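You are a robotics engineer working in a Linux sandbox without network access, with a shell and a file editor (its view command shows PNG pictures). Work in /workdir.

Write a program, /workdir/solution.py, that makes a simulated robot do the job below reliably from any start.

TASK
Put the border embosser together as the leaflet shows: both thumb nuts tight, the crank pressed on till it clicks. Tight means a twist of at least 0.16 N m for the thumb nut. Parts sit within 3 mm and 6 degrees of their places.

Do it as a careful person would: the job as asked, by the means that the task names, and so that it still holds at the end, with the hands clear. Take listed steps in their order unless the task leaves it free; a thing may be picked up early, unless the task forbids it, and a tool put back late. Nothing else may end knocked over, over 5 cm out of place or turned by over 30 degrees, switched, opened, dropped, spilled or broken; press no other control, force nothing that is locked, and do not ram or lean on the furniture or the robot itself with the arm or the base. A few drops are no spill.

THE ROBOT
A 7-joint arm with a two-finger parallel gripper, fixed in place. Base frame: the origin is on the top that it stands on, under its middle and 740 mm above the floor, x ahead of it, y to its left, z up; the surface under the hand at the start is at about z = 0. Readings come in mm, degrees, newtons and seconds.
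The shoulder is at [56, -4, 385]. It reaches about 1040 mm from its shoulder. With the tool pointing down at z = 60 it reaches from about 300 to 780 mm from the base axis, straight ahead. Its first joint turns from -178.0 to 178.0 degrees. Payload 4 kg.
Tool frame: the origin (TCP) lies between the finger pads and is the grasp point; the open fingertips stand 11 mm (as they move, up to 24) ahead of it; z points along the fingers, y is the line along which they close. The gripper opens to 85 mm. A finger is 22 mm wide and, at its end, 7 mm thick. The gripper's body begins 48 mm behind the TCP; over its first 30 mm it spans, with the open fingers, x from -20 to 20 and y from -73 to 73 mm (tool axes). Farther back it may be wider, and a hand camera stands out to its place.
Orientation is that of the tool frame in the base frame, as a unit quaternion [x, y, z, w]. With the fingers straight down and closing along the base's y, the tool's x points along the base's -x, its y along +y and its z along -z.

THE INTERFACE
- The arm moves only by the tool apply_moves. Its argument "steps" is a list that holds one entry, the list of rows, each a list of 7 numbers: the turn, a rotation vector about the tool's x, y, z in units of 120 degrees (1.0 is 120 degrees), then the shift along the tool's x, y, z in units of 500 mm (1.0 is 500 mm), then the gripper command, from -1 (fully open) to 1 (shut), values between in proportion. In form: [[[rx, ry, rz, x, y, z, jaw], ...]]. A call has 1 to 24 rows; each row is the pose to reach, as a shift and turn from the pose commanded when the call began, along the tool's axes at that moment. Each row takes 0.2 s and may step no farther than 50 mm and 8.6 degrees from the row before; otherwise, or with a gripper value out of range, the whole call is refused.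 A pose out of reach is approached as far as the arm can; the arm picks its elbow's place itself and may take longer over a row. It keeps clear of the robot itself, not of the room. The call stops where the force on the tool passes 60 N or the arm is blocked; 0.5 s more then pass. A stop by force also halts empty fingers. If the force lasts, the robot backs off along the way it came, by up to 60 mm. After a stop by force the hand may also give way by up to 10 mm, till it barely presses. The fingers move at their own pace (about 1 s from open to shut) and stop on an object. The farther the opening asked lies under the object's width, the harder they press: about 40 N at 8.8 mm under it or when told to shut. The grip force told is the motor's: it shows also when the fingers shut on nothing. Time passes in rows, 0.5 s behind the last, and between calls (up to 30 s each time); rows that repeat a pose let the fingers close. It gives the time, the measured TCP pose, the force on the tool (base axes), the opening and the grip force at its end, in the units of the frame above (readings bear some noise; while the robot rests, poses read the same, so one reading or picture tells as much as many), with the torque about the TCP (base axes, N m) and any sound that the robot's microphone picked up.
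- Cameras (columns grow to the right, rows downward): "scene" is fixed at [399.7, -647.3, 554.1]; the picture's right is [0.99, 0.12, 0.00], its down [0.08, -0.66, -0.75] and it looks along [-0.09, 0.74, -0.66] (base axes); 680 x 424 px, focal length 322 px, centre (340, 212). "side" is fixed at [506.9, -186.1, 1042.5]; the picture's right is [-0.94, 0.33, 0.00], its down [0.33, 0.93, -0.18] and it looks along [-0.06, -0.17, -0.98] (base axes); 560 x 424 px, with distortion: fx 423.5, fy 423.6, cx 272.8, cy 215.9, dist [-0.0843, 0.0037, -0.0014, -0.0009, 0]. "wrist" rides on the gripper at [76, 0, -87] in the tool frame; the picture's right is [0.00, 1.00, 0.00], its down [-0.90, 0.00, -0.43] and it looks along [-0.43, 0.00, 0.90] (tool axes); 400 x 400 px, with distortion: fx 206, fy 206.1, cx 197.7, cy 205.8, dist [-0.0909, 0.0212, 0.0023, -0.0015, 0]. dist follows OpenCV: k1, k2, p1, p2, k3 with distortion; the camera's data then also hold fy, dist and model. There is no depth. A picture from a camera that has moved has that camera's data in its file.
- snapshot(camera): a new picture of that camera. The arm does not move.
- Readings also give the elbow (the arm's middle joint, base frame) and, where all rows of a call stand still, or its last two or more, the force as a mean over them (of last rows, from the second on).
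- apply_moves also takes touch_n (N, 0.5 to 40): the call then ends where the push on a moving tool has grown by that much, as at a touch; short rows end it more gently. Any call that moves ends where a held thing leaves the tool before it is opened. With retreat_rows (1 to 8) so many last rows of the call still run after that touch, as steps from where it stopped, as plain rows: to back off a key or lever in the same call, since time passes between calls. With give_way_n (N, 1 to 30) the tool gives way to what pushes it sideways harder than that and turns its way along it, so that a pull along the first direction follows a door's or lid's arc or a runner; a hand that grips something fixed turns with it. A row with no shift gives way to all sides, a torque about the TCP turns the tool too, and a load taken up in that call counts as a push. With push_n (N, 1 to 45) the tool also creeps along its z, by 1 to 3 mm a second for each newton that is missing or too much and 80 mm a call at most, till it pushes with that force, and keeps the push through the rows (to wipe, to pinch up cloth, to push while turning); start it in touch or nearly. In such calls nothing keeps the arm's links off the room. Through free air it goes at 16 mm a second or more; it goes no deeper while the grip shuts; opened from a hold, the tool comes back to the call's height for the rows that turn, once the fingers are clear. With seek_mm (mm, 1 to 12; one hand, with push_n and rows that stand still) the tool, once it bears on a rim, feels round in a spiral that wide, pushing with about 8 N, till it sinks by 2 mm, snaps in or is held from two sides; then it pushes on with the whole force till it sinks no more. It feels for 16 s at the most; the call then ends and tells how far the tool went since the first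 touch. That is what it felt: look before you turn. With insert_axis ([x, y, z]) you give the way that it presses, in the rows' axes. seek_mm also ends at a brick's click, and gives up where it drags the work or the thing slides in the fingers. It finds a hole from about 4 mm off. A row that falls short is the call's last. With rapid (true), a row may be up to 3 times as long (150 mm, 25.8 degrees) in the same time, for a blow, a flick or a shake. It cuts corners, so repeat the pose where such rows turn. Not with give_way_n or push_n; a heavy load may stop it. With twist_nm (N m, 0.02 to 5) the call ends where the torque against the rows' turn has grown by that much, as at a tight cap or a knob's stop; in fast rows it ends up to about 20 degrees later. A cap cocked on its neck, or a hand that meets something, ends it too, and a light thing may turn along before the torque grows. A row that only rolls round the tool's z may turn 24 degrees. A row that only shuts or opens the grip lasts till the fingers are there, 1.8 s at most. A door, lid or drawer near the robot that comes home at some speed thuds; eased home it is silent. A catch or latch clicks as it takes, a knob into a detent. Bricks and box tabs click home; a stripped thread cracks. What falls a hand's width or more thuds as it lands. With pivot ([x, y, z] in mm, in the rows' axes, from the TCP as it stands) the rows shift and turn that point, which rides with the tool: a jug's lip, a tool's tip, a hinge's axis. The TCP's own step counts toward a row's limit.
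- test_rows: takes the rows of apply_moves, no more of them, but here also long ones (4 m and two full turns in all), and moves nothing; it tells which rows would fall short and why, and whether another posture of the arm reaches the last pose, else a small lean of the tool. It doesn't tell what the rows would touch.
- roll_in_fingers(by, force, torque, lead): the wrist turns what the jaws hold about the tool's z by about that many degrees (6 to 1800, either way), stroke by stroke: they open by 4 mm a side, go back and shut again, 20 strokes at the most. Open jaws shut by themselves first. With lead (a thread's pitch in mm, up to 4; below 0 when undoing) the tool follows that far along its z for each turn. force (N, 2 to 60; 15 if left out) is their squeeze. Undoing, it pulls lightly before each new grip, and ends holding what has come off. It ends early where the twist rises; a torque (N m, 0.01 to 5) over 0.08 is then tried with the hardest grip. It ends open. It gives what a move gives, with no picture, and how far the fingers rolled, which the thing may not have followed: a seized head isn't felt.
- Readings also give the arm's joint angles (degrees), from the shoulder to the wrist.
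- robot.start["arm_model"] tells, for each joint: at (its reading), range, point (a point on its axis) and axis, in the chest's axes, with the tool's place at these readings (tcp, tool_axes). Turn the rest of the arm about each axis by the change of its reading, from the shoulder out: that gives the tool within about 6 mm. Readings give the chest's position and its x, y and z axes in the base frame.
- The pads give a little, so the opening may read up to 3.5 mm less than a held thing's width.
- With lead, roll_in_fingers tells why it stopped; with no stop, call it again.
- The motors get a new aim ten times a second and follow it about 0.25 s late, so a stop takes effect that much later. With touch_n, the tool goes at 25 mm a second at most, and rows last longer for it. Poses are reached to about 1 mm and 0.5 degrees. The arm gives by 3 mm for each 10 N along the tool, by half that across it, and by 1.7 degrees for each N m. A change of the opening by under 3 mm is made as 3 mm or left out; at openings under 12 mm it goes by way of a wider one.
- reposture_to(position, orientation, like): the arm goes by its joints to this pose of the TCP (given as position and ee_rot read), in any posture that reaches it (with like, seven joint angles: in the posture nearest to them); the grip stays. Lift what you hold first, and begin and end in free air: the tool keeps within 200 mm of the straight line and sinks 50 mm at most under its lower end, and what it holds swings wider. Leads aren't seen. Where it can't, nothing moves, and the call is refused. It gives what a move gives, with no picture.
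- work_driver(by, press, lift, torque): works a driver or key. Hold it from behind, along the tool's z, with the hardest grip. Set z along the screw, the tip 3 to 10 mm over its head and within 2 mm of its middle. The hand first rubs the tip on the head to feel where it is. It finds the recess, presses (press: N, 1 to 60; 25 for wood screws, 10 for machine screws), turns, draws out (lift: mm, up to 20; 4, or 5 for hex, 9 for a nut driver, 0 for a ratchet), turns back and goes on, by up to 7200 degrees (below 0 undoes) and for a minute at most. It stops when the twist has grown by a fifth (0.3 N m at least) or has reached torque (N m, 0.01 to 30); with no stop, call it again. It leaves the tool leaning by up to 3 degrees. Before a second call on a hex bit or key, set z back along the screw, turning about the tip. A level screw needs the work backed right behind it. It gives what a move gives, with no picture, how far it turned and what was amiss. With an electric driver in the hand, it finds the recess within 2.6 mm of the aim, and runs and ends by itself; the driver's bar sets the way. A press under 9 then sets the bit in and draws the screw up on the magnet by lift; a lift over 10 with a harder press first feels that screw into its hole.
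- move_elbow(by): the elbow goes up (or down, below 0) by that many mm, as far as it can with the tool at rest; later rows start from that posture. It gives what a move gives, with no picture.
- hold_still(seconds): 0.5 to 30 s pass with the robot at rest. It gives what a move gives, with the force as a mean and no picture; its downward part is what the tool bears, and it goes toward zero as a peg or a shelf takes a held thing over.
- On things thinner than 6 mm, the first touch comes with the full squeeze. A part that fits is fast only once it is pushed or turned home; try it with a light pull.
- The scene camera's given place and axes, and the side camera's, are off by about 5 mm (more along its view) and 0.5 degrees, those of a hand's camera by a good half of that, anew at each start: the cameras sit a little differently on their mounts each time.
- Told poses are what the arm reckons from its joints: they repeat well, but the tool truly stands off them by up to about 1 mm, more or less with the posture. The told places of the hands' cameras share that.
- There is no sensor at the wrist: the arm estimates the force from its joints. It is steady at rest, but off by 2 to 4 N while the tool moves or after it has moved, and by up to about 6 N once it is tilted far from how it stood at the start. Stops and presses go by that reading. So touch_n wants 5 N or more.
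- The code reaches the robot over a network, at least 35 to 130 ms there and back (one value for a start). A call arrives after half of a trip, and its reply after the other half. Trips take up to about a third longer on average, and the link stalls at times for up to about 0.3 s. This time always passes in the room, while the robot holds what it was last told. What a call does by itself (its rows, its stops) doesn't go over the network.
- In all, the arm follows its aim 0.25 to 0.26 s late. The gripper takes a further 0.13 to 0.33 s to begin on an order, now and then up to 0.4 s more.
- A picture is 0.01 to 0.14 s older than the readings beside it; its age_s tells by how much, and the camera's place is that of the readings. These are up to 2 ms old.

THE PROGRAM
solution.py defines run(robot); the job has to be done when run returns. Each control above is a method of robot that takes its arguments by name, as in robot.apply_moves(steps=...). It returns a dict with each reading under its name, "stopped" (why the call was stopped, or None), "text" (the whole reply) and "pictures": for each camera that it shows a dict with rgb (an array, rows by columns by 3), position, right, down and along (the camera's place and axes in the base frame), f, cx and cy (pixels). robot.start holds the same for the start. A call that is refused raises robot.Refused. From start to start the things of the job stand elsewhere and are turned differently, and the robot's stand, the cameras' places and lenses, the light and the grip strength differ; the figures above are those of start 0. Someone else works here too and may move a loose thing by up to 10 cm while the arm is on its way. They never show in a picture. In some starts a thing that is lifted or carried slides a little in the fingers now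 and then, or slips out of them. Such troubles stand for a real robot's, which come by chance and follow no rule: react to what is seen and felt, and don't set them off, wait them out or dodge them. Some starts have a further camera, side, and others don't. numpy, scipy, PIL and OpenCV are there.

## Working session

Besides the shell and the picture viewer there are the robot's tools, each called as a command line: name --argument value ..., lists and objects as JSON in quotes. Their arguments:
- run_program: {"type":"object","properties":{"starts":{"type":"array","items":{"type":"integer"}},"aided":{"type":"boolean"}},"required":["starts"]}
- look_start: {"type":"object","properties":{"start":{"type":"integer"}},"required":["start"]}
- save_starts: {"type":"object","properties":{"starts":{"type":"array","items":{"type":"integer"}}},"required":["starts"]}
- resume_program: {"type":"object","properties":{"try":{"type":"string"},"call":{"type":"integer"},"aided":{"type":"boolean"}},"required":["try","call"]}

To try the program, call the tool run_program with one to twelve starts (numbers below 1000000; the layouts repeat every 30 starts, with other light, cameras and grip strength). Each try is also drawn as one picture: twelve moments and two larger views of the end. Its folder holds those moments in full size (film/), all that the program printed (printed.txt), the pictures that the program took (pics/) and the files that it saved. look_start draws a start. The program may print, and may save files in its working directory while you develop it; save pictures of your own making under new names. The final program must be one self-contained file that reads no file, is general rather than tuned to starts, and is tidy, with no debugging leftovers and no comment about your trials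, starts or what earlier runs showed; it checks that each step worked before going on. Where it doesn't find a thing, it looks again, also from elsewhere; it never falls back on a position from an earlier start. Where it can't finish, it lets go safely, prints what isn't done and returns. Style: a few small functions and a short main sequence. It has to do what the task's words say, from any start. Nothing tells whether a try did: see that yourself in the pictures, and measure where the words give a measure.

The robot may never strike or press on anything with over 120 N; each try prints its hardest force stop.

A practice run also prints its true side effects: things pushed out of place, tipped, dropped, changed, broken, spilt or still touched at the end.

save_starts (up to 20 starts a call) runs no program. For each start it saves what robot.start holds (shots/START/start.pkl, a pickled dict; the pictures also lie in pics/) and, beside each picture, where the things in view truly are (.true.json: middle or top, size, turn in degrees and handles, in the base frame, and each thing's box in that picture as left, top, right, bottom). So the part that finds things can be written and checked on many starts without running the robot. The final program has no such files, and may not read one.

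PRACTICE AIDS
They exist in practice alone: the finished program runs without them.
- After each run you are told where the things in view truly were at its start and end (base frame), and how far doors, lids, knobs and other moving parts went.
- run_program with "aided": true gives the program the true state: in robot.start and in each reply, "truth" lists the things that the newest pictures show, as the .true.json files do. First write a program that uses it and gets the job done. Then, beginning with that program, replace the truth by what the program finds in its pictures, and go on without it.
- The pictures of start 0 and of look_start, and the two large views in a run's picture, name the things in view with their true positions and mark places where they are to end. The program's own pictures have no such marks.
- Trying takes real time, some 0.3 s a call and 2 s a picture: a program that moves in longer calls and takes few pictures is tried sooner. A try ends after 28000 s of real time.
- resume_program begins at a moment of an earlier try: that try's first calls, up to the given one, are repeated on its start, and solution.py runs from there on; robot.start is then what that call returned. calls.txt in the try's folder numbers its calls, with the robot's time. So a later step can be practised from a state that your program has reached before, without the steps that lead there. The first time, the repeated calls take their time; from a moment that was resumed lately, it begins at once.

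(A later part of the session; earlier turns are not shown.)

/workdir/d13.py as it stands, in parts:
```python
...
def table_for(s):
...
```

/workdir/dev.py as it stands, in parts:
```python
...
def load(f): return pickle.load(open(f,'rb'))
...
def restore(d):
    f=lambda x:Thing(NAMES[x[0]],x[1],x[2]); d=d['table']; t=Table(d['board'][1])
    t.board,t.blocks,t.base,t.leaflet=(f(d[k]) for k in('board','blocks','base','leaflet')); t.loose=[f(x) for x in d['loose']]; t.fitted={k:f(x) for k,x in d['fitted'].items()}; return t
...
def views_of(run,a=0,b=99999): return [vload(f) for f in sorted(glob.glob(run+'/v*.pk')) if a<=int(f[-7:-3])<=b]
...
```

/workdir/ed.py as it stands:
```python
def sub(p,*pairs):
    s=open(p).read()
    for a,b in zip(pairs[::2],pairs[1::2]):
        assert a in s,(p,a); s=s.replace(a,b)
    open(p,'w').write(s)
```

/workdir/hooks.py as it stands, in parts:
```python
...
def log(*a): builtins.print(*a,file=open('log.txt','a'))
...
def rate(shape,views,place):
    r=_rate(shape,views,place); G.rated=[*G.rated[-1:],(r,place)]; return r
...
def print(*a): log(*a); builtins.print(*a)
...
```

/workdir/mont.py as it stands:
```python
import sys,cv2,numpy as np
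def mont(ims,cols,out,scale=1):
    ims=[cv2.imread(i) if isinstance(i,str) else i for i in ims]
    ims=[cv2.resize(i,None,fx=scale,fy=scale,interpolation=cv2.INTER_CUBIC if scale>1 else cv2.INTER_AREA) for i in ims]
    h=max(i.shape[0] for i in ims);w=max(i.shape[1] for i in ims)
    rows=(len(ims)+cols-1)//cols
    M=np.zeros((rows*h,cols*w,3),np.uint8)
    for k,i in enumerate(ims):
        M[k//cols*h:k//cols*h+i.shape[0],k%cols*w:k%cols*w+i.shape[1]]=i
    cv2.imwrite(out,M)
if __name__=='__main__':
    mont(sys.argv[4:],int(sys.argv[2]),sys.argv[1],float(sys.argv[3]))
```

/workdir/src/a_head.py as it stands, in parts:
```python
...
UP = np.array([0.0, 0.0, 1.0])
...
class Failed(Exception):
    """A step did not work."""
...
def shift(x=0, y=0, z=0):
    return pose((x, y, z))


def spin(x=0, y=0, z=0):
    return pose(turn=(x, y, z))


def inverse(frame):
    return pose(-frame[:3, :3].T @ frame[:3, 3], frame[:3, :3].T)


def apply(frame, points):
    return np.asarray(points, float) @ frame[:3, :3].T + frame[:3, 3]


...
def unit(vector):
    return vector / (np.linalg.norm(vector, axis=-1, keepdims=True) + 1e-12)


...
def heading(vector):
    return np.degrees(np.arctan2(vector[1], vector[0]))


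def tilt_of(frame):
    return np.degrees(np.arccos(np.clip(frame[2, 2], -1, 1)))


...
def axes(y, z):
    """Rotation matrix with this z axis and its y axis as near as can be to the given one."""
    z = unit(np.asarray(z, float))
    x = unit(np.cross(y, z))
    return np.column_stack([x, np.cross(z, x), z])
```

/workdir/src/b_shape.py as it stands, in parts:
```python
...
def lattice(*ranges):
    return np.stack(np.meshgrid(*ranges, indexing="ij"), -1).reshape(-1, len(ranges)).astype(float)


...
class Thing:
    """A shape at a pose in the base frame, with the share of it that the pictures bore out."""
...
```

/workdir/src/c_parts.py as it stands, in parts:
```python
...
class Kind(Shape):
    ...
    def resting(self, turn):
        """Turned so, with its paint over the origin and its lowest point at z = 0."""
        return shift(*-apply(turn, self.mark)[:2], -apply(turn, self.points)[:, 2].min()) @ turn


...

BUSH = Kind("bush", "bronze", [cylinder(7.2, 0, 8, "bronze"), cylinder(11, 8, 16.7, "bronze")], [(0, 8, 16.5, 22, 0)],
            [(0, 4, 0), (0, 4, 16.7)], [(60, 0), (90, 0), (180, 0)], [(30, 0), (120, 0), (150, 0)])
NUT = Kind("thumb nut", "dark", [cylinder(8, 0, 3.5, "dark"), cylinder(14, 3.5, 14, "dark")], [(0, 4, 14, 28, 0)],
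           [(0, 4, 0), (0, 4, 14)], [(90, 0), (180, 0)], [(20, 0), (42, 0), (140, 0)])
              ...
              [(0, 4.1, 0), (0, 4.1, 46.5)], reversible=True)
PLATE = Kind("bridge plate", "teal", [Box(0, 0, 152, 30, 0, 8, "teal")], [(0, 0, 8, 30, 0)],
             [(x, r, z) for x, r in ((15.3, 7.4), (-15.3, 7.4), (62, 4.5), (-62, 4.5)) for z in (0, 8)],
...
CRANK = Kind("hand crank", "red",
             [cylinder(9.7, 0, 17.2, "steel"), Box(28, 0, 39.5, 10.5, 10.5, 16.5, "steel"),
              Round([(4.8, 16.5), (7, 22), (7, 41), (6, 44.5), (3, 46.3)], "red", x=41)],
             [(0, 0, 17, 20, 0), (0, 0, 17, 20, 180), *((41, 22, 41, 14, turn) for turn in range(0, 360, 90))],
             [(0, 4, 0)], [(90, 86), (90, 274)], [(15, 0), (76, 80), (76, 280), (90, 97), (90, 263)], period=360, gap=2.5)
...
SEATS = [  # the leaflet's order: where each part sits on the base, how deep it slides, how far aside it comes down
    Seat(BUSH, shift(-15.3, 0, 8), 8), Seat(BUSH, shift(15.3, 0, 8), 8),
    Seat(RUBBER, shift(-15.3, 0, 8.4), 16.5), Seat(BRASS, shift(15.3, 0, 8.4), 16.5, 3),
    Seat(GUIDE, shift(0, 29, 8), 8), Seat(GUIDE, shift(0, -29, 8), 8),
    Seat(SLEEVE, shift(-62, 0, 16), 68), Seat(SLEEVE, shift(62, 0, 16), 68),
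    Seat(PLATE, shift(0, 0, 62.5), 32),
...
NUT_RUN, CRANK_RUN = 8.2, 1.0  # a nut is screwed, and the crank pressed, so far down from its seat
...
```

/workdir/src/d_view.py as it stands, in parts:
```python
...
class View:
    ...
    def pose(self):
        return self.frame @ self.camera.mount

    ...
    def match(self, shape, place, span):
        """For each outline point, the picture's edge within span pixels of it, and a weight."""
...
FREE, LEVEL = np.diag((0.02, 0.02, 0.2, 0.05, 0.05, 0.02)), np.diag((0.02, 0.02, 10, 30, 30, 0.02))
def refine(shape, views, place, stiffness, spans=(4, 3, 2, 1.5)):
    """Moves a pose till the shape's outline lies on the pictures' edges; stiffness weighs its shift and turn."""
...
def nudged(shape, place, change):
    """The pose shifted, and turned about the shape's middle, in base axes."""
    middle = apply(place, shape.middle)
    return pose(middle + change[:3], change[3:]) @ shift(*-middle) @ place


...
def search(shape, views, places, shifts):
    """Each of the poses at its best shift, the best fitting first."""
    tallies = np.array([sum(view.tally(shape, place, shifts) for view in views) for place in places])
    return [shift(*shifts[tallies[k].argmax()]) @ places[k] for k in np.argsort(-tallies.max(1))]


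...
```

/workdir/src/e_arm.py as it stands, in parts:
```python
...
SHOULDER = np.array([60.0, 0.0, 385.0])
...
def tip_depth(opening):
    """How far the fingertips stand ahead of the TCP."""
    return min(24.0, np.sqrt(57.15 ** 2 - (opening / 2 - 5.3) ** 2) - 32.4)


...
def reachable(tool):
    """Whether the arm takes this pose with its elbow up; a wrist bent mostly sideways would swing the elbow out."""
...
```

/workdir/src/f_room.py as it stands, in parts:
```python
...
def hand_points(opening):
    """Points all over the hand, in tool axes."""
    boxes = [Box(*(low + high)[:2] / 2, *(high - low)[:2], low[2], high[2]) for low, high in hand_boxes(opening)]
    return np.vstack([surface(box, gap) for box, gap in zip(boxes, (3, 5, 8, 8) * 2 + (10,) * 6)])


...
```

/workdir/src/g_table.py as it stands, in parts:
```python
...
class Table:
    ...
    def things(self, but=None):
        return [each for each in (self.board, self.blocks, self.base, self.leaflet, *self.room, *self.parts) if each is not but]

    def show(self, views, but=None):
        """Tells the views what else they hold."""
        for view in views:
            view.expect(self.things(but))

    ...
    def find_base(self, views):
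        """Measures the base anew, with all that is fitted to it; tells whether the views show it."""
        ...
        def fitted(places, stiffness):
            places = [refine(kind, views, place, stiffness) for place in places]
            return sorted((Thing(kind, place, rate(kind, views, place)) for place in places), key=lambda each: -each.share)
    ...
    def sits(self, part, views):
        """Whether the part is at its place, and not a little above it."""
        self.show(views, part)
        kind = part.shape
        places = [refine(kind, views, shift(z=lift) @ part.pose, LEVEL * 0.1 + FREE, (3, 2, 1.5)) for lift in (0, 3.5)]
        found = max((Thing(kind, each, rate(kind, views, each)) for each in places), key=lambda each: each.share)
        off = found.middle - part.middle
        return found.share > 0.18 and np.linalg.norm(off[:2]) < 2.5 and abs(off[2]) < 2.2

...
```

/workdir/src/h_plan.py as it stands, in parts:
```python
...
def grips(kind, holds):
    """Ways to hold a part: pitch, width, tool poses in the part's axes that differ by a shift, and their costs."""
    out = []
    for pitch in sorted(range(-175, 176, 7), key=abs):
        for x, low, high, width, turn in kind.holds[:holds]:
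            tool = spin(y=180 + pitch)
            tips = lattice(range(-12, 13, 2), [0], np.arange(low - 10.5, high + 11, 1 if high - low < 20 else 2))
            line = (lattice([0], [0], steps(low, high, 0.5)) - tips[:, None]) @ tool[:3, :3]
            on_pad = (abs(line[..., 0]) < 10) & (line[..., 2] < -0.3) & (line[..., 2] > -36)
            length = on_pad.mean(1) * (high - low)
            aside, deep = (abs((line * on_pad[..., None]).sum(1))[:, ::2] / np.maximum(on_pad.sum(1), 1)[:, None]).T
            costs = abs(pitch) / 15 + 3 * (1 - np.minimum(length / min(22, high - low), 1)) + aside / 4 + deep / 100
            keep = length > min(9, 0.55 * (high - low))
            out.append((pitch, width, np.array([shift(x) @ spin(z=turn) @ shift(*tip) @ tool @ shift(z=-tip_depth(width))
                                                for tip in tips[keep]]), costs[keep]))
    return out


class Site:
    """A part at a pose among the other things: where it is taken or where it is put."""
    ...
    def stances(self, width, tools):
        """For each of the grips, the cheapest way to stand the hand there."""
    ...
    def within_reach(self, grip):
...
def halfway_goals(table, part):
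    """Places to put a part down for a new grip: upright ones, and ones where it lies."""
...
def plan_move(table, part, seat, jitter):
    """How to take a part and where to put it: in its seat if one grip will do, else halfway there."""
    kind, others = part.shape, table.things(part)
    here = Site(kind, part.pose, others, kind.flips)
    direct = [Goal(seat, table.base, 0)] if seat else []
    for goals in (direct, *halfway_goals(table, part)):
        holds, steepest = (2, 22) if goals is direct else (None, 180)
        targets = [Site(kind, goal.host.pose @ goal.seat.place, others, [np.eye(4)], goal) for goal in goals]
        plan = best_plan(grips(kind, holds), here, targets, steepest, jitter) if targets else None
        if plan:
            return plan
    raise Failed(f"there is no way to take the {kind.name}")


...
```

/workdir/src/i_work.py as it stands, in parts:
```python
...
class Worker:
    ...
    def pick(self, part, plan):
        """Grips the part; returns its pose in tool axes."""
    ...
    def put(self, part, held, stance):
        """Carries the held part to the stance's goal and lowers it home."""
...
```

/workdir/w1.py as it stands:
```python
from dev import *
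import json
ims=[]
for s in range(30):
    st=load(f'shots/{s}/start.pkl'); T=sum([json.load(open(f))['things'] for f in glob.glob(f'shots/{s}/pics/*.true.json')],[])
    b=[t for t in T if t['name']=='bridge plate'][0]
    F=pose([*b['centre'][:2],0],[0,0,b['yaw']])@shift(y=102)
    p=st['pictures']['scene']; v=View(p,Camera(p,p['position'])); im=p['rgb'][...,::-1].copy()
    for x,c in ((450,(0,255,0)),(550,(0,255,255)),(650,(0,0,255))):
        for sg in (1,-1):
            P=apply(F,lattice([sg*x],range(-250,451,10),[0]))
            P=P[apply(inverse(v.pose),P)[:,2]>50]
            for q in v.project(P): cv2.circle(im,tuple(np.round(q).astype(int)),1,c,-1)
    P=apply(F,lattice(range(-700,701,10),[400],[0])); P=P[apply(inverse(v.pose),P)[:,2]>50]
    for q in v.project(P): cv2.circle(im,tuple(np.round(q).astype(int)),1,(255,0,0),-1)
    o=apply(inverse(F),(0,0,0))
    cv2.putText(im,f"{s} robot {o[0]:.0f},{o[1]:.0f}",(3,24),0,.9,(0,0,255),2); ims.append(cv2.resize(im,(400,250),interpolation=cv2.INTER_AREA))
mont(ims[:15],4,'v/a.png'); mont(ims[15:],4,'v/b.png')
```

```bash
cd /workdir && grep -n "fill_seat 13" -A 30 runs/026_start73/log.txt | cut -c1-220 | head -50; grep -h "CRANK" runs/026_start*/log.txt | grep review | awk '{print $3,$4,$5,$6,$7,$8,$9,$10,$11,$12,$13,$14,$15,$16}' | head -5; python3 - <<'E'
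import json,glob
for s in range(30):
    T={}
    for f in glob.glob(f'shots/{s}/pics/*.true.json'):
        for t in json.load(open(f))['things']: T[t['name'],tuple(t['centre'])]=t
    print(s,[(t['name'].split()[-1][:6],t['tilt']) for t in T.values() if t.get('tilt',0)>2 and 'leaf' not in t['name']])
E
```

```text
167:#802 t1415 cpu136 == fill_seat 13
168-  #810 review CRANK [ 242.2 -200.4    5.6] t89 s0.57 [err [-0.9  0.2  0.6] t90] 
169-  plan stage [  58.2 -167.1   11.2] t90 cost 7.4 w14 tip [41.  -2.  32.5] lean 14/15 gaps 7/7
170-  #817 picked off [-0.4  0.  -0.3] op 14.8 35.8
171-  #823 held change [-0.2 -0.2 -0.8] 0.3  [err [0.  1.4 2.8] t93]
172-  #824 lower True [-0.8  0.6 -1.9]
173-  #834 review CRANK [  90.9 -167.9    8.5] t90 s0.52 [err [ 0.1  1.2 -0.5] t90] 
174-  plan stage [ 118.4 -150.5   11.3] t90 cost 6.9 w14 tip [41.  -2.  32.5] lean 7/7 gaps 7/7
175-  #842 picked off [ 0.  0. -0.] op 14.8 32.6
176-  #848 held change [0.  0.  0.3] 0.1  [err [-0.4  0.2 -1.5] t90]
177-  #849 lower True [-0.  -0.1 -1.9]
178-  #859 review CRANK [ 148.8 -160.1    8.5] t90 s0.49 [err [ 0.  -0.  -0.5] t90] 
179-  plan stage [ 128.2 -151.6   11.3] t90 cost 6.7 w14 tip [41.  -2.  32.5] lean 7/7 gaps 7/7
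180-  #866 picked off [-0.6  0.  -0. ] op 14.8 35.7
181-  #872 held change [-0.4  0.1 -1.3] 0.0  [err [ 0.2 -0.4  1.5] t90]
182-  #873 lower True [ 0.7  0.7 -0. ]
183-  #883 review CRANK [ 158.9 -161.     8.5] t90 s0.52 [err [ 0.   0.  -0.5] t90] 
184-  plan stage [ 128.2 -151.6   11.3] t90 cost 6.7 w14 tip [41.  -2.  32.5] lean 7/7 gaps 7/7
185-  #890 picked off [ 0.   0.  -0.2] op 14.8 33.9
186-  #896 held change [-0.4  0.3 -1.4] 0.0  [err [ 0.5 -0.   1.1] t90]
187-  #897 lower True [0.6 0.5 0.3]
188-  #907 review CRANK [ 158.4 -161.3    8.5] t90 s0.50 [err [-0.5  0.3 -0.5] t90] 
189-  plan stage [ 128.2 -151.6   11.3] t90 cost 7.0 w14 tip [41.  -2.  33.5] lean 7/7 gaps 7/7
190-  #914 picked off [ 0.2  0.  -0.3] op 14.8 38.5
191-  #920 held change [-0.3  0.3 -1.4] -0.0  [err [0.3 0.2 1.8] t90]
192-  #921 lower True [-0.6  0.2  0. ]
193-  #931 review CRANK [ 159.3 -161.1    8.5] t90 s0.50 [err [-0.5  0.1 -0.5] t90] 
194-  plan stage [ 128.2 -151.6   11.3] t90 cost 7.0 w14 tip [41.  -2.  33.5] lean 7/7 gaps 7/7
195-  #938 picked off [-0.   0.   0.1] op 14.8 34.6
196-  #944 held change [-0.4  0.3 -1.4] 0.0  [err [ 0.1 -0.7  0.9] t90]
197-  #945 lower True [ 0.5  0.8 -0. ]
CRANK [-116. -208.8 4.8] t90 s0.55 [err [-0.8 -0. -0.2] t90]   
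CRANK [ 78.9 -167.8 8.5] t90 s0.50 [err [-0.7 -0. -0.5] t90]  
CRANK [ 148.4 -162.1 8.5] t90 s0.49 [err [-0.2 0.2 -0.5] t90]  
CRANK [ 147.7 -161.6 8.5] t90 s0.48 [err [-0.5 -0.3 -0.5] t90]  
CRANK [ 147.6 -162.7 8.5] t90 s0.50 [err [-0.4 -0.2 -0.5] t90]  
0 [('crank', 90)]
1 [('crank', 90)]
2 [('crank', 91)]
3 [('crank', 90)]
4 [('crank', 90)]
5 [('crank', 91)]
6 [('bush', 59), ('crank', 90)]
7 [('crank', 90)]
8 [('bush', 180), ('crank', 90)]
9 [('nut', 44), ('crank', 90)]
10 [('bush', 180), ('crank', 75)]
11 [('roller', 90), ('guide', 90), ('crank', 90)]
12 [('roller', 73), ('crank', 90)]
13 [('bush', 90), ('crank', 91)]
14 [('crank', 90)]
15 [('roller', 80), ('crank', 90)]
16 [('bush', 59), ('crank', 90)]
17 [('bush', 59), ('nut', 38), ('crank', 90)]
18 [('crank', 90)]
19 [('nut', 43), ('crank', 90)]
20 [('bush', 9), ('crank', 90)]
21 [('roller', 83), ('crank', 90)]
22 [('crank', 90)]
23 [('bush', 65), ('crank', 90)]
24 [('crank', 85)]
25 [('nut', 13), ('crank', 90)]
26 [('crank', 90)]
27 [('crank', 90)]
28 [('bush', 180), ('crank', 90)]
29 [('bush', 59), ('crank', 90)]
```

```bash
cd /workdir && export OMP_NUM_THREADS=1 && cat > d30.py <<'E'
from dev import *
run,call=sys.argv[1],int(sys.argv[2])
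fs=[f for f in sorted(glob.glob(f'runs/{run}/v*.pk')) if int(f[-7:-3])>call]
W=restore(load(fs[0])['state'])
part=[p for p in W.loose if p.shape is CRANK][0]
print(inverse(W.board.pose)@part.pose, 'shoulder in board',apply(inverse(W.board.pose),SHOULDER))
others=W.things(part); here=Site(CRANK,part.pose,others,CRANK.flips)
goals=halfway_goals(W,part)[0]
targets=[Site(CRANK,g.host.pose@g.seat.place,others,[np.eye(4)],g) for g in goals]
for pitch,width,tools,costs in grips(CRANK,None):
    if width!=14 or not 25<abs(pitch)<70 or not len(tools): continue
    p=here.stances(width,tools); ok=[k for k,x in enumerate(p) if x.cost<99]
    reach=len(list(here.within_reach(tools[len(tools)//2])))
    puts=[sum(x.cost<99 for x in t.stances(width,tools[ok])) if ok else 0 for t in targets]
    if reach: print(pitch,tools[0][:3,1].round(),len(tools),'reach',reach,'pick ok',len(ok),'puts',puts,[len(list(t.within_reach(tools[len(tools)//2]))) for t in targets])
E
python3 d30.py 026_start73 834; python3 d30.py 026_start73 859
```

```text
[[   0.7     0.05    0.72   58.79]
 [   0.71    0.05   -0.7  -166.17]
 [  -0.07    1.      0.      9.76]
 [   0.      0.      0.      1.  ]] shoulder in board [365.31 230.12 376.84]
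28 [-1.  0.  0.] 183 reach 1 pick ok 0 puts [0, 0, 0, 0, 0, 0, 0, 0, 0, 0, 0] [1, 1, 0, 1, 0, 0, 0, 1, 0, 0, 0]
35 [-1.  0.  0.] 171 reach 1 pick ok 0 puts [0, 0, 0, 0, 0, 0, 0, 0, 0, 0, 0] [1, 1, 0, 0, 0, 0, 0, 1, 0, 0, 0]
42 [-1.  0.  0.] 168 reach 1 pick ok 0 puts [0, 0, 0, 0, 0, 0, 0, 0, 0, 0, 0] [1, 0, 0, 0, 0, 0, 0, 1, 0, 0, 0]
-49 [ 1. -0.  0.] 153 reach 1 pick ok 0 puts [0, 0, 0, 0, 0, 0, 0, 0, 0, 0, 0] [1, 0, 0, 0, 0, 0, 0, 1, 0, 0, 0]
49 [-1.  0.  0.] 153 reach 1 pick ok 0 puts [0, 0, 0, 0, 0, 0, 0, 0, 0, 0, 0] [0, 0, 0, 0, 0, 0, 0, 1, 0, 0, 0]
-56 [ 1. -0.  0.] 148 reach 1 pick ok 0 puts [0, 0, 0, 0, 0, 0, 0, 0, 0, 0, 0] [1, 0, 0, 0, 0, 0, 0, 1, 0, 0, 0]
56 [-1.  0.  0.] 148 reach 1 pick ok 0 puts [0, 0, 0, 0, 0, 0, 0, 0, 0, 0, 0] [0, 0, 0, 0, 0, 0, 0, 0, 0, 0, 0]
-63 [ 1. -0.  0.] 140 reach 1 pick ok 0 puts [0, 0, 0, 0, 0, 0, 0, 0, 0, 0, 0] [1, 0, 0, 0, 0, 0, 0, 1, 0, 0, 0]
63 [-1.  0.  0.] 140 reach 1 pick ok 0 puts [0, 0, 0, 0, 0, 0, 0, 0, 0, 0, 0] [0, 0, 0, 0, 0, 0, 0, 0, 0, 0, 0]
[[   0.87    0.06    0.49  118.78]
 [   0.49    0.03   -0.87 -150.64]
 [  -0.07    1.      0.      9.76]
 [   0.      0.      0.      1.  ]] shoulder in board [365.31 230.12 376.84]
28 [-1.  0.  0.] 183 reach 1 pick ok 0 puts [0, 0, 0, 0, 0, 0, 0, 0, 0, 0, 0] [1, 1, 0, 1, 0, 0, 0, 1, 0, 0, 0]
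35 [-1.  0.  0.] 171 reach 1 pick ok 0 puts [0, 0, 0, 0, 0, 0, 0, 0, 0, 0, 0] [1, 1, 0, 0, 0, 0, 0, 1, 0, 0, 0]
42 [-1.  0.  0.] 168 reach 1 pick ok 0 puts [0, 0, 0, 0, 0, 0, 0, 0, 0, 0, 0] [1, 0, 0, 0, 0, 0, 0, 1, 0, 0, 0]
49 [-1.  0.  0.] 153 reach 1 pick ok 0 puts [0, 0, 0, 0, 0, 0, 0, 0, 0, 0, 0] [0, 0, 0, 0, 0, 0, 0, 1, 0, 0, 0]
56 [-1.  0.  0.] 148 reach 1 pick ok 0 puts [0, 0, 0, 0, 0, 0, 0, 0, 0, 0, 0] [0, 0, 0, 0, 0, 0, 0, 0, 0, 0, 0]
63 [-1.  0.  0.] 140 reach 1 pick ok 0 puts [0, 0, 0, 0, 0, 0, 0, 0, 0, 0, 0] [0, 0, 0, 0, 0, 0, 0, 0, 0, 0, 0]
```

```bash
cd /workdir && for r in runs/026_start*; do echo "== $r"; grep -n -i -E "left the|slip|leaves|no longer" $r/log.txt | cut -c1-170 | head -6; done; echo; tail -25 runs/026_start68/log.txt | cut -c1-240
```

```text
== runs/026_start62
== runs/026_start68
25:  #144 apply_moves {} stopped in row 6: the held thing left the tool; the commanded pose is now the measured one {} F [-0.3, -2.1, 0.1]
113:  #577 apply_moves {} stopped in row 5: the held thing left the tool; the commanded pose is now the measured one {'heard': 'thud'} F [-0.3, -0.8, -1.2]
== runs/026_start70
70:  #361 apply_moves {} stopped in row 1: the held thing left the tool; the commanded pose is now the measured one {} F [-0.1, -0.2, 0.5]
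84:  #422 apply_moves {} stopped in row 8: the held thing left the tool; the commanded pose is now the measured one {} F [-0.8, -0.8, 1.9]
== runs/026_start71
== runs/026_start72
== runs/026_start73
107:  #524 apply_moves {} stopped in row 8: the held thing left the tool; the commanded pose is now the measured one {} F [-1.2, 1.1, -1.7]
== runs/026_start74
173:  #808 apply_moves {} stopped in row 5: the held thing left the tool; the commanded pose is now the measured one {} F [-0.9, -1.6, -1.2]
== runs/026_start76
== runs/026_start77
22:  #128 apply_moves {} stopped in row 8: the held thing left the tool; the commanded pose is now the measured one {} F [0.0, 1.1, 0.6]
28:  #156 apply_moves {} stopped in row 7: the held thing left the tool; the commanded pose is now the measured one {} F [0.5, 1.0, -0.9]
== runs/026_start79
== runs/026_start80
21:  #136 apply_moves {} stopped in row 3: the held thing left the tool; the commanded pose is now the measured one {} F [1.0, -0.7, -0.4]
== runs/026_start83

  #532 held change [-0.3  0.1 -0.8] -0.0  [err [ 0.3 -0.4  0.4] t180]
  #533 lower True [-0.1  1.2 -0.9]
  #543 review BUSH [ 100.  -160.5    8.4] t180 s0.49 [err [-0.3  0.   0.4] t180] 
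  plan stage [ 108.4 -163.8   15.2] t100 cost 14.4 w22 tip [6.  0.  6.5] lean 54/26 gaps 7/7
  #550 picked off [ 0.2  0.  -0.1] op 22.0 32.2
  #557 held change [-0.2  0.1  0.1] 0.1  [err [0.1 0.5 0.6] t100]
  #558 lower True [ 0.6 -0.1 -0.9]
  #568 review BUSH [ 104.4 -157.9   11. ] t90 s0.43 [err [ 0.4  0.4 -0. ] t90] 
  plan stage [ 110. -100.    0.] t0 cost 6.5 w22 tip [ 2.   0.  10.5] lean 41/49 gaps 7/7
  #575 picked off [-0.1  0.  -0.4] op 22.0 32.0
  #577 apply_moves {} stopped in row 5: the held thing left the tool; the commanded pose is now the measured one {'heard': 'thud'} F [-0.3, -0.8, -1.2]
  #578 reposture_to {}  {} F [-0.7, 0.3, -1.3]
  #581 FAILED in put: the bush did not get to its place; pos [324.6 343.   42. ] op 14.1
  #591 sits False [ 0.3 -0.1 -0. ] s-0.24  [err [-30.8   0.4  -0.2] t0] base 0.52
  #599 review BUSH [ 107.2 -113.2   10.4] t60 s-0.30 [err [ 28.4 -37.3   2.4] t180] REJECTED
#599 t842 cpu115 == stock 
  stock: NUT [315.8 -76.3   7. ] t0 s0.50; NUT [-312.   -24.1    8.3] t0 s0.46; CRANK [-230.7 -140.3    8.5] t90 s0.52; BUSH [ 135.2 -151.5    8.4] t180 s0.42; MISSING [] leaflet [  0.1 179.9  -8.2]
  #647 review BUSH [ 136.  -151.3    8.4] t180 s0.50 [err [-0.2  0.5  0.4] t180] 
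  plan stage [ 118.4 -163.6   15.2] t100 cost 14.4 w22 tip [6.  0.  6.5] lean 54/26 gaps 7/7
  #654 picked off [0.1 0.  0.5] op 22.0 26.6
  #657 REFUSED reposture_to it found no way there; nothing moved
  #658 apply_moves {}  {'heard': 'thud'} F [0.5, 0.8, -1.3]
The embosser is not finished: it found no way there; nothing moved
  #663 reposture_to {}  {} F [-0.9, 0.3, -0.9]
#663 t936 cpu132 end
```

```bash
cd /workdir && head -5 runs/026_start68/calls.txt | cut -c1-250; ls runs/026_start68 | grep -v "\.pk" | head; grep -c . runs/026_start68/calls.txt
```

```text
1 2.7 s apply_moves
2 11.2 s reposture_to
3 12.3 s hold_still
4 12.5 s snapshot
5 13.9 s hold_still
calls.txt
film
film.png
log.txt
pics
printed.txt
solution.py
662
```

```bash
cd /workdir && for s in 68:22:34 70:66:100 73:104:122 74:168:190 77:18:40 80:18:40; do IFS=: read r a b <<< "$s"; echo "== $r"; sed -n "${a},${b}p" runs/026_start$r/log.txt | grep -v "stock $" | sed -E 's/ +/ /g; s/; the commanded.*//; s/apply_moves//' | cut -c1-200 | grep -E "left the|plan|stock:|FAILED|REJ|review" | head -9; done; sed -n '650,662p' runs/026_start68/calls.txt
```

```text
== 68
 #134 review RUBBER [123. 95.1 34. ] t0 s0.56 [err [0.3 0.1 0. ] t0] 
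 plan seat cost 0.1 w30 tip [ 0. 0. 27.5] lean 0/0 gaps 7/7
 #144  {} stopped in row 6: the held thing left the tool
 #144 FAILED in travel: the arm was stopped on its way; pos [409. 207. 124.5] op 20.9
 #162 review RUBBER [-2.2 7.1 34. ] t0 s-0.29 [err [ 29.5 145. 27. ] t90] REJECTED
 stock: PLATE [ 0.5 -102.3 14. ] t0 s1.00; SLEEVE [250.6 -40.7 23.3] t0 s0.53; GUIDE [-254.2 39.4 26. ] t0 s0.52; GUIDE [255.6 39.2 26. ] t0 s0.50; NUT [315.7 -76.9 7. ] t0 s0.50; BUSH [ -97.4 -178.6 
 #210 review RUBBER [ 27.4 151.6 6.8] t90 s0.49 [err [ 0.5 0.2 -0.2] t90] 
 plan stage [-170. 30. 0.5] t0 cost 9.6 w30 tip [-4. 0. 27.5] lean 34/56 gaps 2.5/7
== 70
 #351 review PLATE [ 0.4 -101.9 15. ] t0 s0.62 [err [1.2 0.3 1. ] t0] 
 plan seat cost 0.2 w30 tip [ 0. 0. -0.5] lean 0/0 gaps 7/7
 #361  {} stopped in row 1: the held thing left the tool
 #361 FAILED in travel: the arm was stopped on its way; pos [425.9 332.5 60.9] op 21.2
 #379 review PLATE [ -0.1 -102.3 14. ] t0 s0.63 [err [1.7 0.5 0. ] t0] 
 plan seat cost 0.3 w30 tip [ 0. 0. -0.5] lean 0/0 gaps 7/7
 #412 review NUT [ 87.1 -195.7 7. ] t0 s0.53 [err [0.7 0.6 0. ] t0] 
 #412 review BUSH [ 62.9 -144.5 8.4] t0 s0.57 [err [0.8 0.3 0.4] t0] 
 plan seat cost 0.7 w22 tip [0. 0. 9.5] lean 0/0 gaps 7/7
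== 73
 #514 review BUSH [318.3 -84.2 8.4] t0 s0.57 [err [-0.2 -0.2 0.4] t0] 
 plan seat cost 0.7 w22 tip [0. 0. 9.5] lean 0/0 gaps 7/7
 #524  {} stopped in row 8: the held thing left the tool
 #524 FAILED in travel: the arm was stopped on its way; pos [318.9 302.7 101.2] op 13.3
 #542 review BUSH [108.6 -91.4 8.3] t180 s-0.30 [err [80.3 -0.6 0.3] t0] REJECTED
 #550 review BUSH [ -35.7 -215.7 3. ] t90 s0.44 [err [-0.4 -0.4 -0. ] t90] 
 plan stage [ 175.7 -111.7 12.5] t90 cost 5.3 w22 tip [-2. 0. 11.5] lean 20/20 gaps 7/7
 #574 review BUSH [ 181.1 -118.2 11. ] t90 s0.41 [err [-0. -0.3 -0. ] t90] 
 plan stage [ 110. -100. -0.] t0 cost 6.6 w22 tip [-2. 0. 10.5] lean 41/49 gaps 7/7
== 74
 #798 review CRANK [-176. -183.2 8.5] t90 s0.53 [err [-0.2 0.7 -0.5] t90] 
 plan stage [-137.7 -154.6 11.4] t90 cost 6.7 w14 tip [41. -2. 32.5] lean 7/7 gaps 7/7
 #808  {} stopped in row 5: the held thing left the tool
 #808 FAILED in travel: the arm was stopped on its way; pos [ 366.6 -338.3 64.3] op 4.8
 #826 review CRANK [-130.4 -151.7 8.5] t90 s0.52 [err [-0.4 0.6 -0.5] t90] 
 plan stage [-217.9 -209.3 11.4] t90 cost 7.2 w14 tip [41. -2. 32.5] lean 7/7 gaps 7/7
 #850 review CRANK [-199.6 -187. 8.5] t90 s0.50 [err [ 0.7 -0.2 -0.5] t85] 
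 plan stage [-217.9 -107.5 11.3] t90 cost 7.2 w14 tip [41. -2. 32.5] lean 7/7 gaps 7/7
 #875 review CRANK [-223.4 -140.6 8.5] t90 s0.50 [err [-0.1 0.7 -0.5] t90] 
== 77
 #118 review BUSH [-314.9 -141.8 8.4] t0 s0.47 [err [-0.4 -0.1 0.4] t0] 
 #118 review BUSH [-268.5 -117.4 8.4] t0 s0.45 [err [-0.7 -0.5 0.4] t0] 
 plan seat cost 2.2 w22 tip [-2. 0. 11.5] lean 7/7 gaps 7/7
 #128  {} stopped in row 8: the held thing left the tool
 #128 FAILED in travel: the arm was stopped on its way; pos [523.5 336.3 114.8] op 10.9
 #146 review BUSH [-314.6 -141.9 8.4] t0 s0.43 [err [-0.7 -0.3 0.4] t0] 
 plan seat cost 4.9 w22 tip [-8. 0. 13.5] lean 21/21 gaps 7/7
 #156  {} stopped in row 7: the held thing left the tool
 #156 FAILED in travel: the arm was stopped on its way; pos [595.5 370.3 121.5] op 10.9
== 80
 #126 review BUSH [ 19.2 -143.1 8.4] t0 s0.43 [err [ 0.2 -1.5 -0.6] t9] 
 plan seat cost 0.8 w22 tip [0. 0. 9.5] lean 0/0 gaps 7/7
 #136  {} stopped in row 3: the held thing left the tool
 #136 FAILED in travel: the arm was stopped on its way; pos [410.2 352. 73. ] op 10.8
 #154 review PLATE [ 0.1 -102. 14. ] t0 s0.52 [err [0.4 0.1 0. ] t0] 
 #154 review BUSH [ -39.2 -166.8 8.4] t0 s0.47 [err [-0.1 -0.1 0.4] t0] 
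 plan seat cost 0.7 w22 tip [0. 0. 9.5] lean 0/0 gaps 7/7
 #186 review RUBBER [29. 90.1 34. ] t0 s0.51 [err [ 0.1 0.1 -0. ] t0] 
 plan seat cost 0.1 w30 tip [ 0. 0. 27.5] lean 0/0 gaps 7/7
650 912.6 s hold_still
651 912.8 s snapshot
652 914.3 s apply_moves
653 918.7 s apply_moves
654 920.1 s apply_moves
655 921.2 s apply_moves
656 923.5 s apply_moves
657 924.8 s apply_moves
658 926.3 s apply_moves
659 927.1 s apply_moves
660 928.6 s apply_moves
661 930.2 s apply_moves
662 936.0 s reposture_to
```

```bash
cd /workdir && export OMP_NUM_THREADS=1 && grep -c ELBOW runs/026_start*/log.txt | tr '\n' ' '; cat > b4.py <<'E'
# sits benchmark
from dev import *
import re
out=[]
for run in sorted(glob.glob(sys.argv[1])):
    n=None; sunk=0
    for l in open(run+'/log.txt'):
        m=re.search(r'== (fill_seat|tighten|press_crank) (\d+)',l)
        if m: n=int(m[2]); sunk={'f':0,'t':NUT_RUN,'p':CRANK_RUN}[m[1][0]]
        m=re.match(r'  #(\d+) sits (\w+).*err \[([^\]]*)\]',l)
        if not m: continue
        err=np.array(m[3].split(),float)
        if abs(err).max()>2.5: continue
        c=int(m[1]); V=views_of(run,c-5,c)[-2:]; W=restore(V[-1].d['state'])
        if n not in W.fitted: continue
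        W.find_base(V); part=W.fitted[n]; kind=part.shape; W.show(V,part); row=[]
        for lift in (0,3.5,6,-6):
            p=refine(kind,V,shift(z=lift)@part.pose,LEVEL*0.1+FREE,(3,2,1.5)); row+=[*(apply(p,kind.middle)-part.middle),rate(kind,V,p)]
        out.append((run[-2:],n,sunk,*row))
pickle.dump(out,open('v/b4.pk','wb'))
E
time python3 b4.py 'runs/026_*'; python3 - <<'E'
import pickle,numpy as np
np.set_printoptions(precision=2,suppress=True,linewidth=200)
o=pickle.load(open('/workdir/v/b4.pk','rb')); print(len(o))
for n in range(14):
  for sunk in (0,8.2):
    a=np.array([x[3:] for x in o if x[1]==n and x[2]==sunk])
    if len(a): print(n,sunk,len(a),'xy',np.hypot(a[:,0],a[:,1]).max().round(1),'z0',a[:,2].min().round(1),a[:,2].max().round(1),'s0',a[:,3].min().round(2),np.median(a[:,3]).round(2),'| 3.5:',a[:,6].max().round(1),(a[:,7]-a[:,3]).max().round(2),'| 6:',a[:,10].min().round(1),a[:,10].max().round(1),(a[:,11]-a[:,3]).max().round(2),'| -6:',a[:,14].min().round(1),a[:,14].max().round(1),(a[:,15]-a[:,3]).max().round(2),np.median(a[:,15]-a[:,3]).round(2))
E
```

```text
runs/026_start62/log.txt:0 runs/026_start68/log.txt:0 runs/026_start70/log.txt:0 runs/026_start71/log.txt:0 runs/026_start72/log.txt:0 runs/026_start73/log.txt:0 runs/026_start74/log.txt:0 runs/026_start76/log.txt:0 runs/026_start77/log.txt:0 runs/026_start79/log.txt:0 runs/026_start80/log.txt:0 runs/026_start83/log.txt:0 156
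0 0 11 xy 0.5 z0 -0.4 0.5 s0 0.45 0.53 | 3.5: 2.3 -0.02 | 6: 3.7 4.4 -0.09 | -6: -6.4 -5.9 -0.26 -0.34
1 0 14 xy 0.4 z0 -0.1 0.8 s0 0.47 0.52 | 3.5: 2.8 0.01 | 6: 3.8 4.4 -0.05 | -6: -6.3 -5.8 -0.26 -0.32
2 0 15 xy 1.0 z0 0.1 1.3 s0 0.39 0.45 | 3.5: 2.6 0.01 | 6: 3.3 4.3 -0.03 | -6: -6.4 -3.6 -0.1 -0.19
3 0 11 xy 0.6 z0 -0.1 0.9 s0 0.32 0.42 | 3.5: 2.6 -0.01 | 6: 3.5 4.5 -0.05 | -6: -6.2 -4.3 -0.1 -0.16
4 0 13 xy 0.9 z0 -0.3 0.9 s0 0.3 0.37 | 3.5: 3.0 0.02 | 6: 5.5 6.2 -0.06 | -6: -6.0 -5.1 -0.06 -0.1
5 0 11 xy 0.8 z0 0.1 0.7 s0 0.34 0.4 | 3.5: 2.6 -0.01 | 6: 3.9 6.0 -0.06 | -6: -6.1 -5.0 -0.06 -0.1
6 0 11 xy 0.8 z0 -0.1 0.6 s0 0.34 0.38 | 3.5: 2.4 -0.02 | 6: 4.4 6.3 -0.12 | -6: -6.5 -4.9 -0.2 -0.27
7 0 11 xy 0.9 z0 -0.4 0.9 s0 0.29 0.36 | 3.5: 2.7 -0.0 | 6: 4.6 6.3 -0.09 | -6: -6.5 -4.8 -0.1 -0.2
8 0 10 xy 0.8 z0 -0.0 0.6 s0 0.33 0.36 | 3.5: 1.5 -0.0 | 6: 1.9 3.2 -0.02 | -6: -4.4 -1.4 -0.04 -0.04
9 0 9 xy 0.6 z0 0.0 0.7 s0 0.45 0.49 | 3.5: 2.5 -0.0 | 6: 4.0 4.6 -0.09 | -6: -6.4 -6.1 -0.27 -0.29
10 0 8 xy 0.6 z0 0.1 0.8 s0 0.44 0.47 | 3.5: 2.7 -0.01 | 6: 4.2 6.4 -0.08 | -6: -6.3 -5.9 -0.22 -0.24
11 0 8 xy 0.8 z0 -0.2 0.3 s0 0.37 0.41 | 3.5: 2.1 -0.02 | 6: 3.6 4.3 -0.1 | -6: -7.0 -5.8 -0.26 -0.28
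11 8.2 8 xy 0.9 z0 -0.4 0.7 s0 0.32 0.43 | 3.5: 2.2 -0.01 | 6: 4.2 4.5 -0.08 | -6: -6.7 -6.2 -0.2 -0.25
12 0 8 xy 0.6 z0 -0.5 0.3 s0 0.33 0.45 | 3.5: 2.0 -0.02 | 6: 3.8 4.1 -0.1 | -6: -7.1 -4.3 -0.08 -0.28
12 8.2 8 xy 0.8 z0 -0.0 0.5 s0 0.37 0.43 | 3.5: 2.5 -0.02 | 6: 4.3 4.8 -0.09 | -6: -6.6 -6.4 -0.19 -0.22
real	2m5.027s
user	2m2.667s
sys	0m1.871s
```

```bash
cd /workdir && cp -r src old/src_ctx6 && python3 - <<'E'
from ed import sub
sub('src/c_parts.py',
'''[(0, 8, 16.5, 22, 0)],
            [(0, 4, 0), (0, 4, 16.7)], [(60, 0), (90, 0), (180, 0)], [(30, 0), (120, 0), (150, 0)])''',
'''
            [(0, 8, 16.5, 22, 0), (0, 0, 8, 14.5, 0)], [(0, 4, 0), (0, 4, 16.7)],
            [(60, 0), (90, 0), (180, 0)], [(30, 0), (120, 0), (150, 0)])''',
'"bronze")], \n','"bronze")],\n',
'[(0, 0, 8, 30, 0)],','[(x, 0, 8, 30, 0) for x in (0, 24, -24)],')
sub('src/g_table.py',
'''(3, 2, 1.5)) for lift in (0, 3.5)]
        found = max((Thing(kind, each, rate(kind, views, each)) for each in places), key=lambda each: each.share)
        off = found.middle - part.middle
        return found.share > 0.18 and np.linalg.norm(off[:2]) < 2.5 and abs(off[2]) < 2.2''',
'''(3, 2, 1.5)) for lift in (0, 6)]
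        share, raised = (rate(kind, views, place) for place in places)
        return share > max(0.18, raised - 0.02) and np.linalg.norm(apply(places[0], kind.middle) - part.middle) < 2.8''')
sub('src/h_plan.py',
'tips = lattice(range(-12, 13, 2), [0],','tips = lattice(range(-12, 13, 1 if width < 15 else 2), [0],',
'+ aside / 4 + deep / 100','+ aside / 4 + deep / 100 + abs(x) / 12',
'keep = length > min(9, 0.55 * (high - low))','keep = length > min(6.5, 0.55 * (high - low))',
'holds, steepest = (2, 22) if goals is direct else (None, 180)','holds, steepest = (2 if kind is CRANK else None, 22) if goals is direct else (None, 180)',
'''    raise Failed(f"there is no way to take the {kind.name}")
''','')
E
cat > d31.py <<'E'
# Monte Carlo of crank plans over layouts
from dev import *
from d13 import table_for
rng=np.random.default_rng(int(sys.argv[3]) if len(sys.argv)>3 else 0)
def settle(kind,P):
    t=tilt_of(P)
    if t>170: return shift(z=-1.5)@P
    if t>45: return nudged(kind,P,np.r_[rng.normal(0,1,2),-1.5-2*(t>95),unit(np.cross(UP,P[:3,2]))*(90-t)+(0,0,rng.normal(0,2))])
    return P
def chain(W,part,seat):
    o=''
    for k in range(5):
        pl=plan_move(W,part,seat,lambda:0)
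        if not pl: return o+' NONE'
        g=pl.put.goal; tp=part.pose@pl.pick.turn@pl.grip; part.pose=settle(part.shape,g.host.pose@g.seat.place)
        tip=apply(pl.grip,(0,0,tip_depth(pl.width)))
        o+=f" {'D' if g.host is W.base else 'U' if tilt_of(part.pose)<20 else 'L'}{180-tilt_of(tp):.0f}/{180-tilt_of(g.seat.place@pl.put.turn@pl.grip):.0f} w{pl.width}"+(f" y{tip[1]:.0f}z{tip[2]:.0f}" if part.shape is CRANK else '')+(f" g{pl.pick.gap}" if pl.pick.gap<7 else '')+(f" G{pl.put.gap}" if pl.put.gap<7 else '')+';'
        if g.host is W.base: return o
    return o+' LOOP'
def advance(W,upto):
    for n,seat in enumerate(SEATS[:upto]):
        part=min((p for p in W.loose if p.shape is seat.kind),key=lambda p:tilt_of(p.pose))
        part.pose=W.base.pose@seat.place@shift(z=-8.2*(seat.kind is NUT)); W.loose.remove(part); W.fitted[n]=part
def layout(s):
    W=table_for(s); W.loose.pop(0); return W
if __name__=='__main__':
  for s in range(int(sys.argv[1]),int(sys.argv[2])):
    W=layout(s); advance(W,13); part=W.loose[0]; t0=time.time()
    m=apply(inverse(W.board.pose),part.middle); floor=8*(m[1]>-200)
    R=CRANK.resting(spin(z=heading(part.pose[:3,2]))@spin(y=90)@spin(z=86 if part.pose[2,1]>0 else 274)); R[:2,3]+=(part.middle-apply(R,CRANK.middle))[:2]; R[2,3]+=floor; part.pose=R
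    print(s,m.round(),'sh',apply(inverse(W.board.pose),SHOULDER)[:2].round(),chain(W,part,SEATS[13]),'%.0fs'%(time.time()-t0),flush=True)
E
export OMP_NUM_THREADS=1; (python3 d31.py 0 15 > v/o1.txt 2>&1 & python3 d31.py 15 30 > v/o2.txt 2>&1; wait); cat v/o1.txt v/o2.txt
```

```text
0 [-267.  -92.    9.] sh [-415.  230.]  L7/7 w14 y-2z32; L7/7 w14 y-2z32; L7/7 w14 y-2z32; U48/42 w14 y3z30 g2.5; D0/0 w20 y0z2; 13s
1 [  -7. -214.    5.] sh [-415.  230.]  L7/7 w14 y-2z34; L7/7 w14 y-2z32; U48/42 w14 y3z30 g2.5; D0/0 w20 y0z2; 6s
2 [-117. -208.    5.] sh [365. 230.]  NONE 1s
3 [ 162. -146.    9.] sh [365. 280.]  L7/7 w14 y-2z32; U34/56 w14 y2z27; D0/0 w20 y0z2; 5s
4 [-170. -202.    5.] sh [315. 280.]  L9/9 w14 y-2z32 g2.5 G4.5; U34/56 w14 y2z28; D0/0 w20 y0z2; 3s
5 [ 186. -212.    5.] sh [315. 280.]  U34/56 w14 y2z28; D0/0 w20 y0z2; 1s
6 [ 306. -124.    9.] sh [282. 288.]  U34/56 w14 y2z27; D0/0 w20 y0z2; 3s
7 [ 213. -175.    9.] sh [315. 280.]  L7/7 w14 y-2z32; U34/56 w14 y2z27; D0/0 w20 y0z2; 5s
8 [-231. -141.    9.] sh [365. 230.]  L16/16 w14 y-1z34; L7/7 w14 y-2z32; L7/7 w14 y-2z32; L7/7 w14 y-2z32; L7/7 w14 y-2z32; LOOP 13s
9 [-181. -117.    9.] sh [425. 170.]  L7/7 w14 y-2z32; U34/56 w14 y2z27; D0/0 w20 y0z2; 5s
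10 [-134. -204.    8.] sh [365. 230.]  NONE 2s
11 [-323.  -79.    9.] sh [365. 280.]  L16/16 w14 y-1z36; U34/56 w14 y2z28; D0/0 w20 y0z2; 3s
12 [-222. -135.    9.] sh [365. 280.]  L7/7 w14 y-2z32; U34/56 w14 y2z27; D0/0 w20 y0z2; 3s
13 [ 240. -201.    5.] sh [365. 230.]  NONE 2s
14 [ -38. -165.    9.] sh [-415.  230.]  L7/7 w14 y-2z32; L7/7 w14 y-2z32; L7/7 w14 y-2z32; L7/7 w14 y-2z32; L7/7 w14 y-2z32; LOOP 14s
15 [  14. -184.    9.] sh [365. 230.]  L14/14 w14 y-2z32 g4.5; U34/56 w14 y2z27; D0/0 w20 y0z2; 8s
16 [-170.  -69.    9.] sh [282. 288.]  U34/56 w14 y2z28; D0/0 w20 y0z2; 1s
17 [-172. -157.    9.] sh [365. 280.]  L7/7 w14 y-2z32; U34/56 w14 y2z28; D0/0 w20 y0z2; 3s
18 [ -86. -168.    9.] sh [365. 230.]  L7/7 w14 y-2z34; L7/7 w14 y-2z32; L7/7 w14 y-2z32; L7/7 w14 y-2z32; L7/7 w14 y-2z32; LOOP 12s
19 [-226. -201.    5.] sh [-233.  288.]  NONE 1s
20 [ 265. -120.    9.] sh [365. 230.]  L7/7 w14 y-2z34; U34/56 w14 y2z27; D0/0 w20 y0z2; 4s
21 [-162. -135.    9.] sh [365. 230.]  L7/7 w14 y-2z32; L7/7 w14 y-2z32; L7/7 w14 y-2z32; L7/7 w14 y-2z32; L7/7 w14 y-2z32; LOOP 14s
22 [ -89. -183.    9.] sh [282. 288.]  L7/7 w14 y-2z34; U34/56 w14 y2z28; D0/0 w20 y0z2; 4s
23 [ 177. -181.    9.] sh [282. 288.]  L7/7 w14 y-2z32; U34/56 w14 y2z28; D0/0 w20 y0z2; 6s
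24 [  72. -181.    9.] sh [365. 230.]  L7/7 w14 y-2z34; U34/56 w14 y2z27; D0/0 w20 y0z2; 5s
25 [  31. -197.    5.] sh [365. 230.]  L7/7 w14 y-2z32 g4.5; U34/56 w14 y2z27; D0/0 w20 y0z2; 4s
26 [ 153. -208.    5.] sh [365. 230.]  NONE 1s
27 [-132. -120.    9.] sh [-465. -120.]  L7/7 w14 y-2z34; U34/56 w14 y2z27; U0/0 w20 y0z2; D0/0 w20 y0z2; 6s
28 [ -37. -160.    9.] sh [315. 280.]  U34/56 w14 y2z28; D0/0 w20 y0z2; 1s
29 [ 263. -154.    9.] sh [315. 280.]  L7/7 w14 y-2z32; U34/56 w14 y2z27; D0/0 w20 y0z2; 5s
```

```bash
cd /workdir && export OMP_NUM_THREADS=1 && cat > d32.py <<'E'
from dev import *
# hand displaced toward azimuth az (0 = away from robot), camera on upper or lower side
for D in (400,470,540,610):
  print('D',D)
  for cam in ('up','down'):
    for lean in (27,34,41,48,55):
        s=''
        for az in range(-180,180,15):
            d=np.array([np.cos(np.radians(az)),np.sin(np.radians(az)),0]); l=np.radians(lean)
            z=-(np.cos(l)*UP+np.sin(l)*d); y=np.cross(UP,d); R=axes(y,z)
            if (R[2,0]>0)!=(cam=='up'): R=axes(-y,z)
            T=pose(SHOULDER*(1,1,0)+(D,0,20)-24*z,R)
            s+='#' if all(reachable(shift(z=h)@T) for h in (0,50,110)) else '.'
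        low=(apply(T,hand_points(28))[:,2]); fing=np.sort(low)[0]
        print('  ',cam.ljust(5),lean,s,'body low %.0f'%(apply(T,hand_points(28)[hand_points(28)[:,2]<-60])[:,2].min()-20))
E
python3 d32.py
```

```text
D 400
   up    27 ......###.......###..... body low 67
   up    34 ......##.........##..... body low 54
   up    41 ......##.........##..... body low 40
   up    48 ......#...........#..... body low 25
   up    55 ......#...........#..... body low 9
   down  27 ......#############..... body low 47
   down  34 ......#############..... body low 30
   down  41 ......#############..... body low 13
   down  48 ......#############..... body low -5
   down  55 ......#####...#####..... body low -22
D 470
   up    27 ......###.......###..... body low 67
   up    34 ......##.........##..... body low 54
   up    41 ......##.........##..... body low 40
   up    48 ......#...........#..... body low 25
   up    55 ......#...........#..... body low 9
   down  27 ......#############..... body low 47
   down  34 ......#############..... body low 30
   down  41 ......#############..... body low 13
   down  48 ......####.....####..... body low -5
   down  55 ......###.......###..... body low -22
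D 540
   up    27 ###..####.......####..## body low 67
   up    34 .....####.......####.... body low 54
   up    41 ......##.........##..... body low 40
   up    48 ......##.........##..... body low 25
   up    55 ......#...........#..... body low 9
   down  27 .....###############.... body low 47
   down  34 .....######...######.... body low 30
   down  41 ......###.......###..... body low 13
   down  48 ......###.......###..... body low -5
   down  55 ......##.........##..... body low -22
D 610
   up    27 ###.#####.......#####.## body low 67
   up    34 .#...###.........###...# body low 54
   up    41 .....###.........###.... body low 40
   up    48 ......#...........#..... body low 25
   up    55 ......#...........#..... body low 9
   down  27 ....#####.......#####... body low 47
   down  34 .....###.........###.... body low 30
   down  41 .....###.........###.... body low 13
   down  48 ......#...........#..... body low -5
   down  55 ......#...........#..... body low -22
```

```bash
cd /workdir && python3 - <<'E'
import pickle
d=pickle.load(open('shots/0/start.pkl','rb'))
import pprint; pprint.pprint(d['arm_model'],width=200,compact=True)
E
grep -l "joint angles" x*.py t*.py w1.py h1.py g*.py 2>/dev/null; ls runs | head -50 | tr '\n' ' '
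```

```text
{'at': [-41.51, 24.05, 5.15, 99.16, -2.5, 56.9, -132.47],
 'axis': [[0.0, 0.0, 1.0], [0.6627, 0.7488, 0.0], [-0.3052, 0.2701, -0.9132], [0.7214, 0.6915, -0.0366], [-0.5651, 0.6184, 0.5461], [0.7382, 0.6746, 0.0], [0.0, -0.0001, 1.0]],
 'point': [[60.0, 0.0, -128.3], [56.4, -4.0, 0.0], [116.4, -65.6, 192.1], [185.2, -118.0, 384.0], [307.6, -242.5, 270.0], [367.6, -307.9, 212.1], [367.7, -307.8, 44.7]],
 'range': [[-175.0, 175.0], [-126.0, 126.0], [-175.0, 175.0], [2.0, 145.0], [-175.0, 175.0], [-117.0, 117.0], [-175.0, 175.0]],
 'slides': [False, False, False, False, False, False, False],
 'tcp': [367.7, -307.8, -97.4],
 'tool_axes': [[-1.0, 0.0008, 0.0], [0.0008, 1.0, 0.0001], [0.0, 0.0001, -1.0]]}
x2.py
xlib.py
t3.py
002_start1 004_start1 005_start1 006_start0 007_start10 007_start17 008_start10 008_start17 009_start11 009_start12 009_start13 009_start15 009_start2 009_start21 009_start6 009_start9 010_start22 010_start23 011_start22 012_start27 012_start52 012_start57 013_start52 014_start52 015_start52 016_start2 016_start27 017_start0 017_start22 018_start0 018_start22 019_start22 020_start22 021_start0 022_start38 022_start41 022_start47 022_start48 023_start41 024_start41 025_start41 026_start62 026_start68 026_start70 026_start71 026_start72 026_start73 026_start74 026_start76 026_start77 
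```

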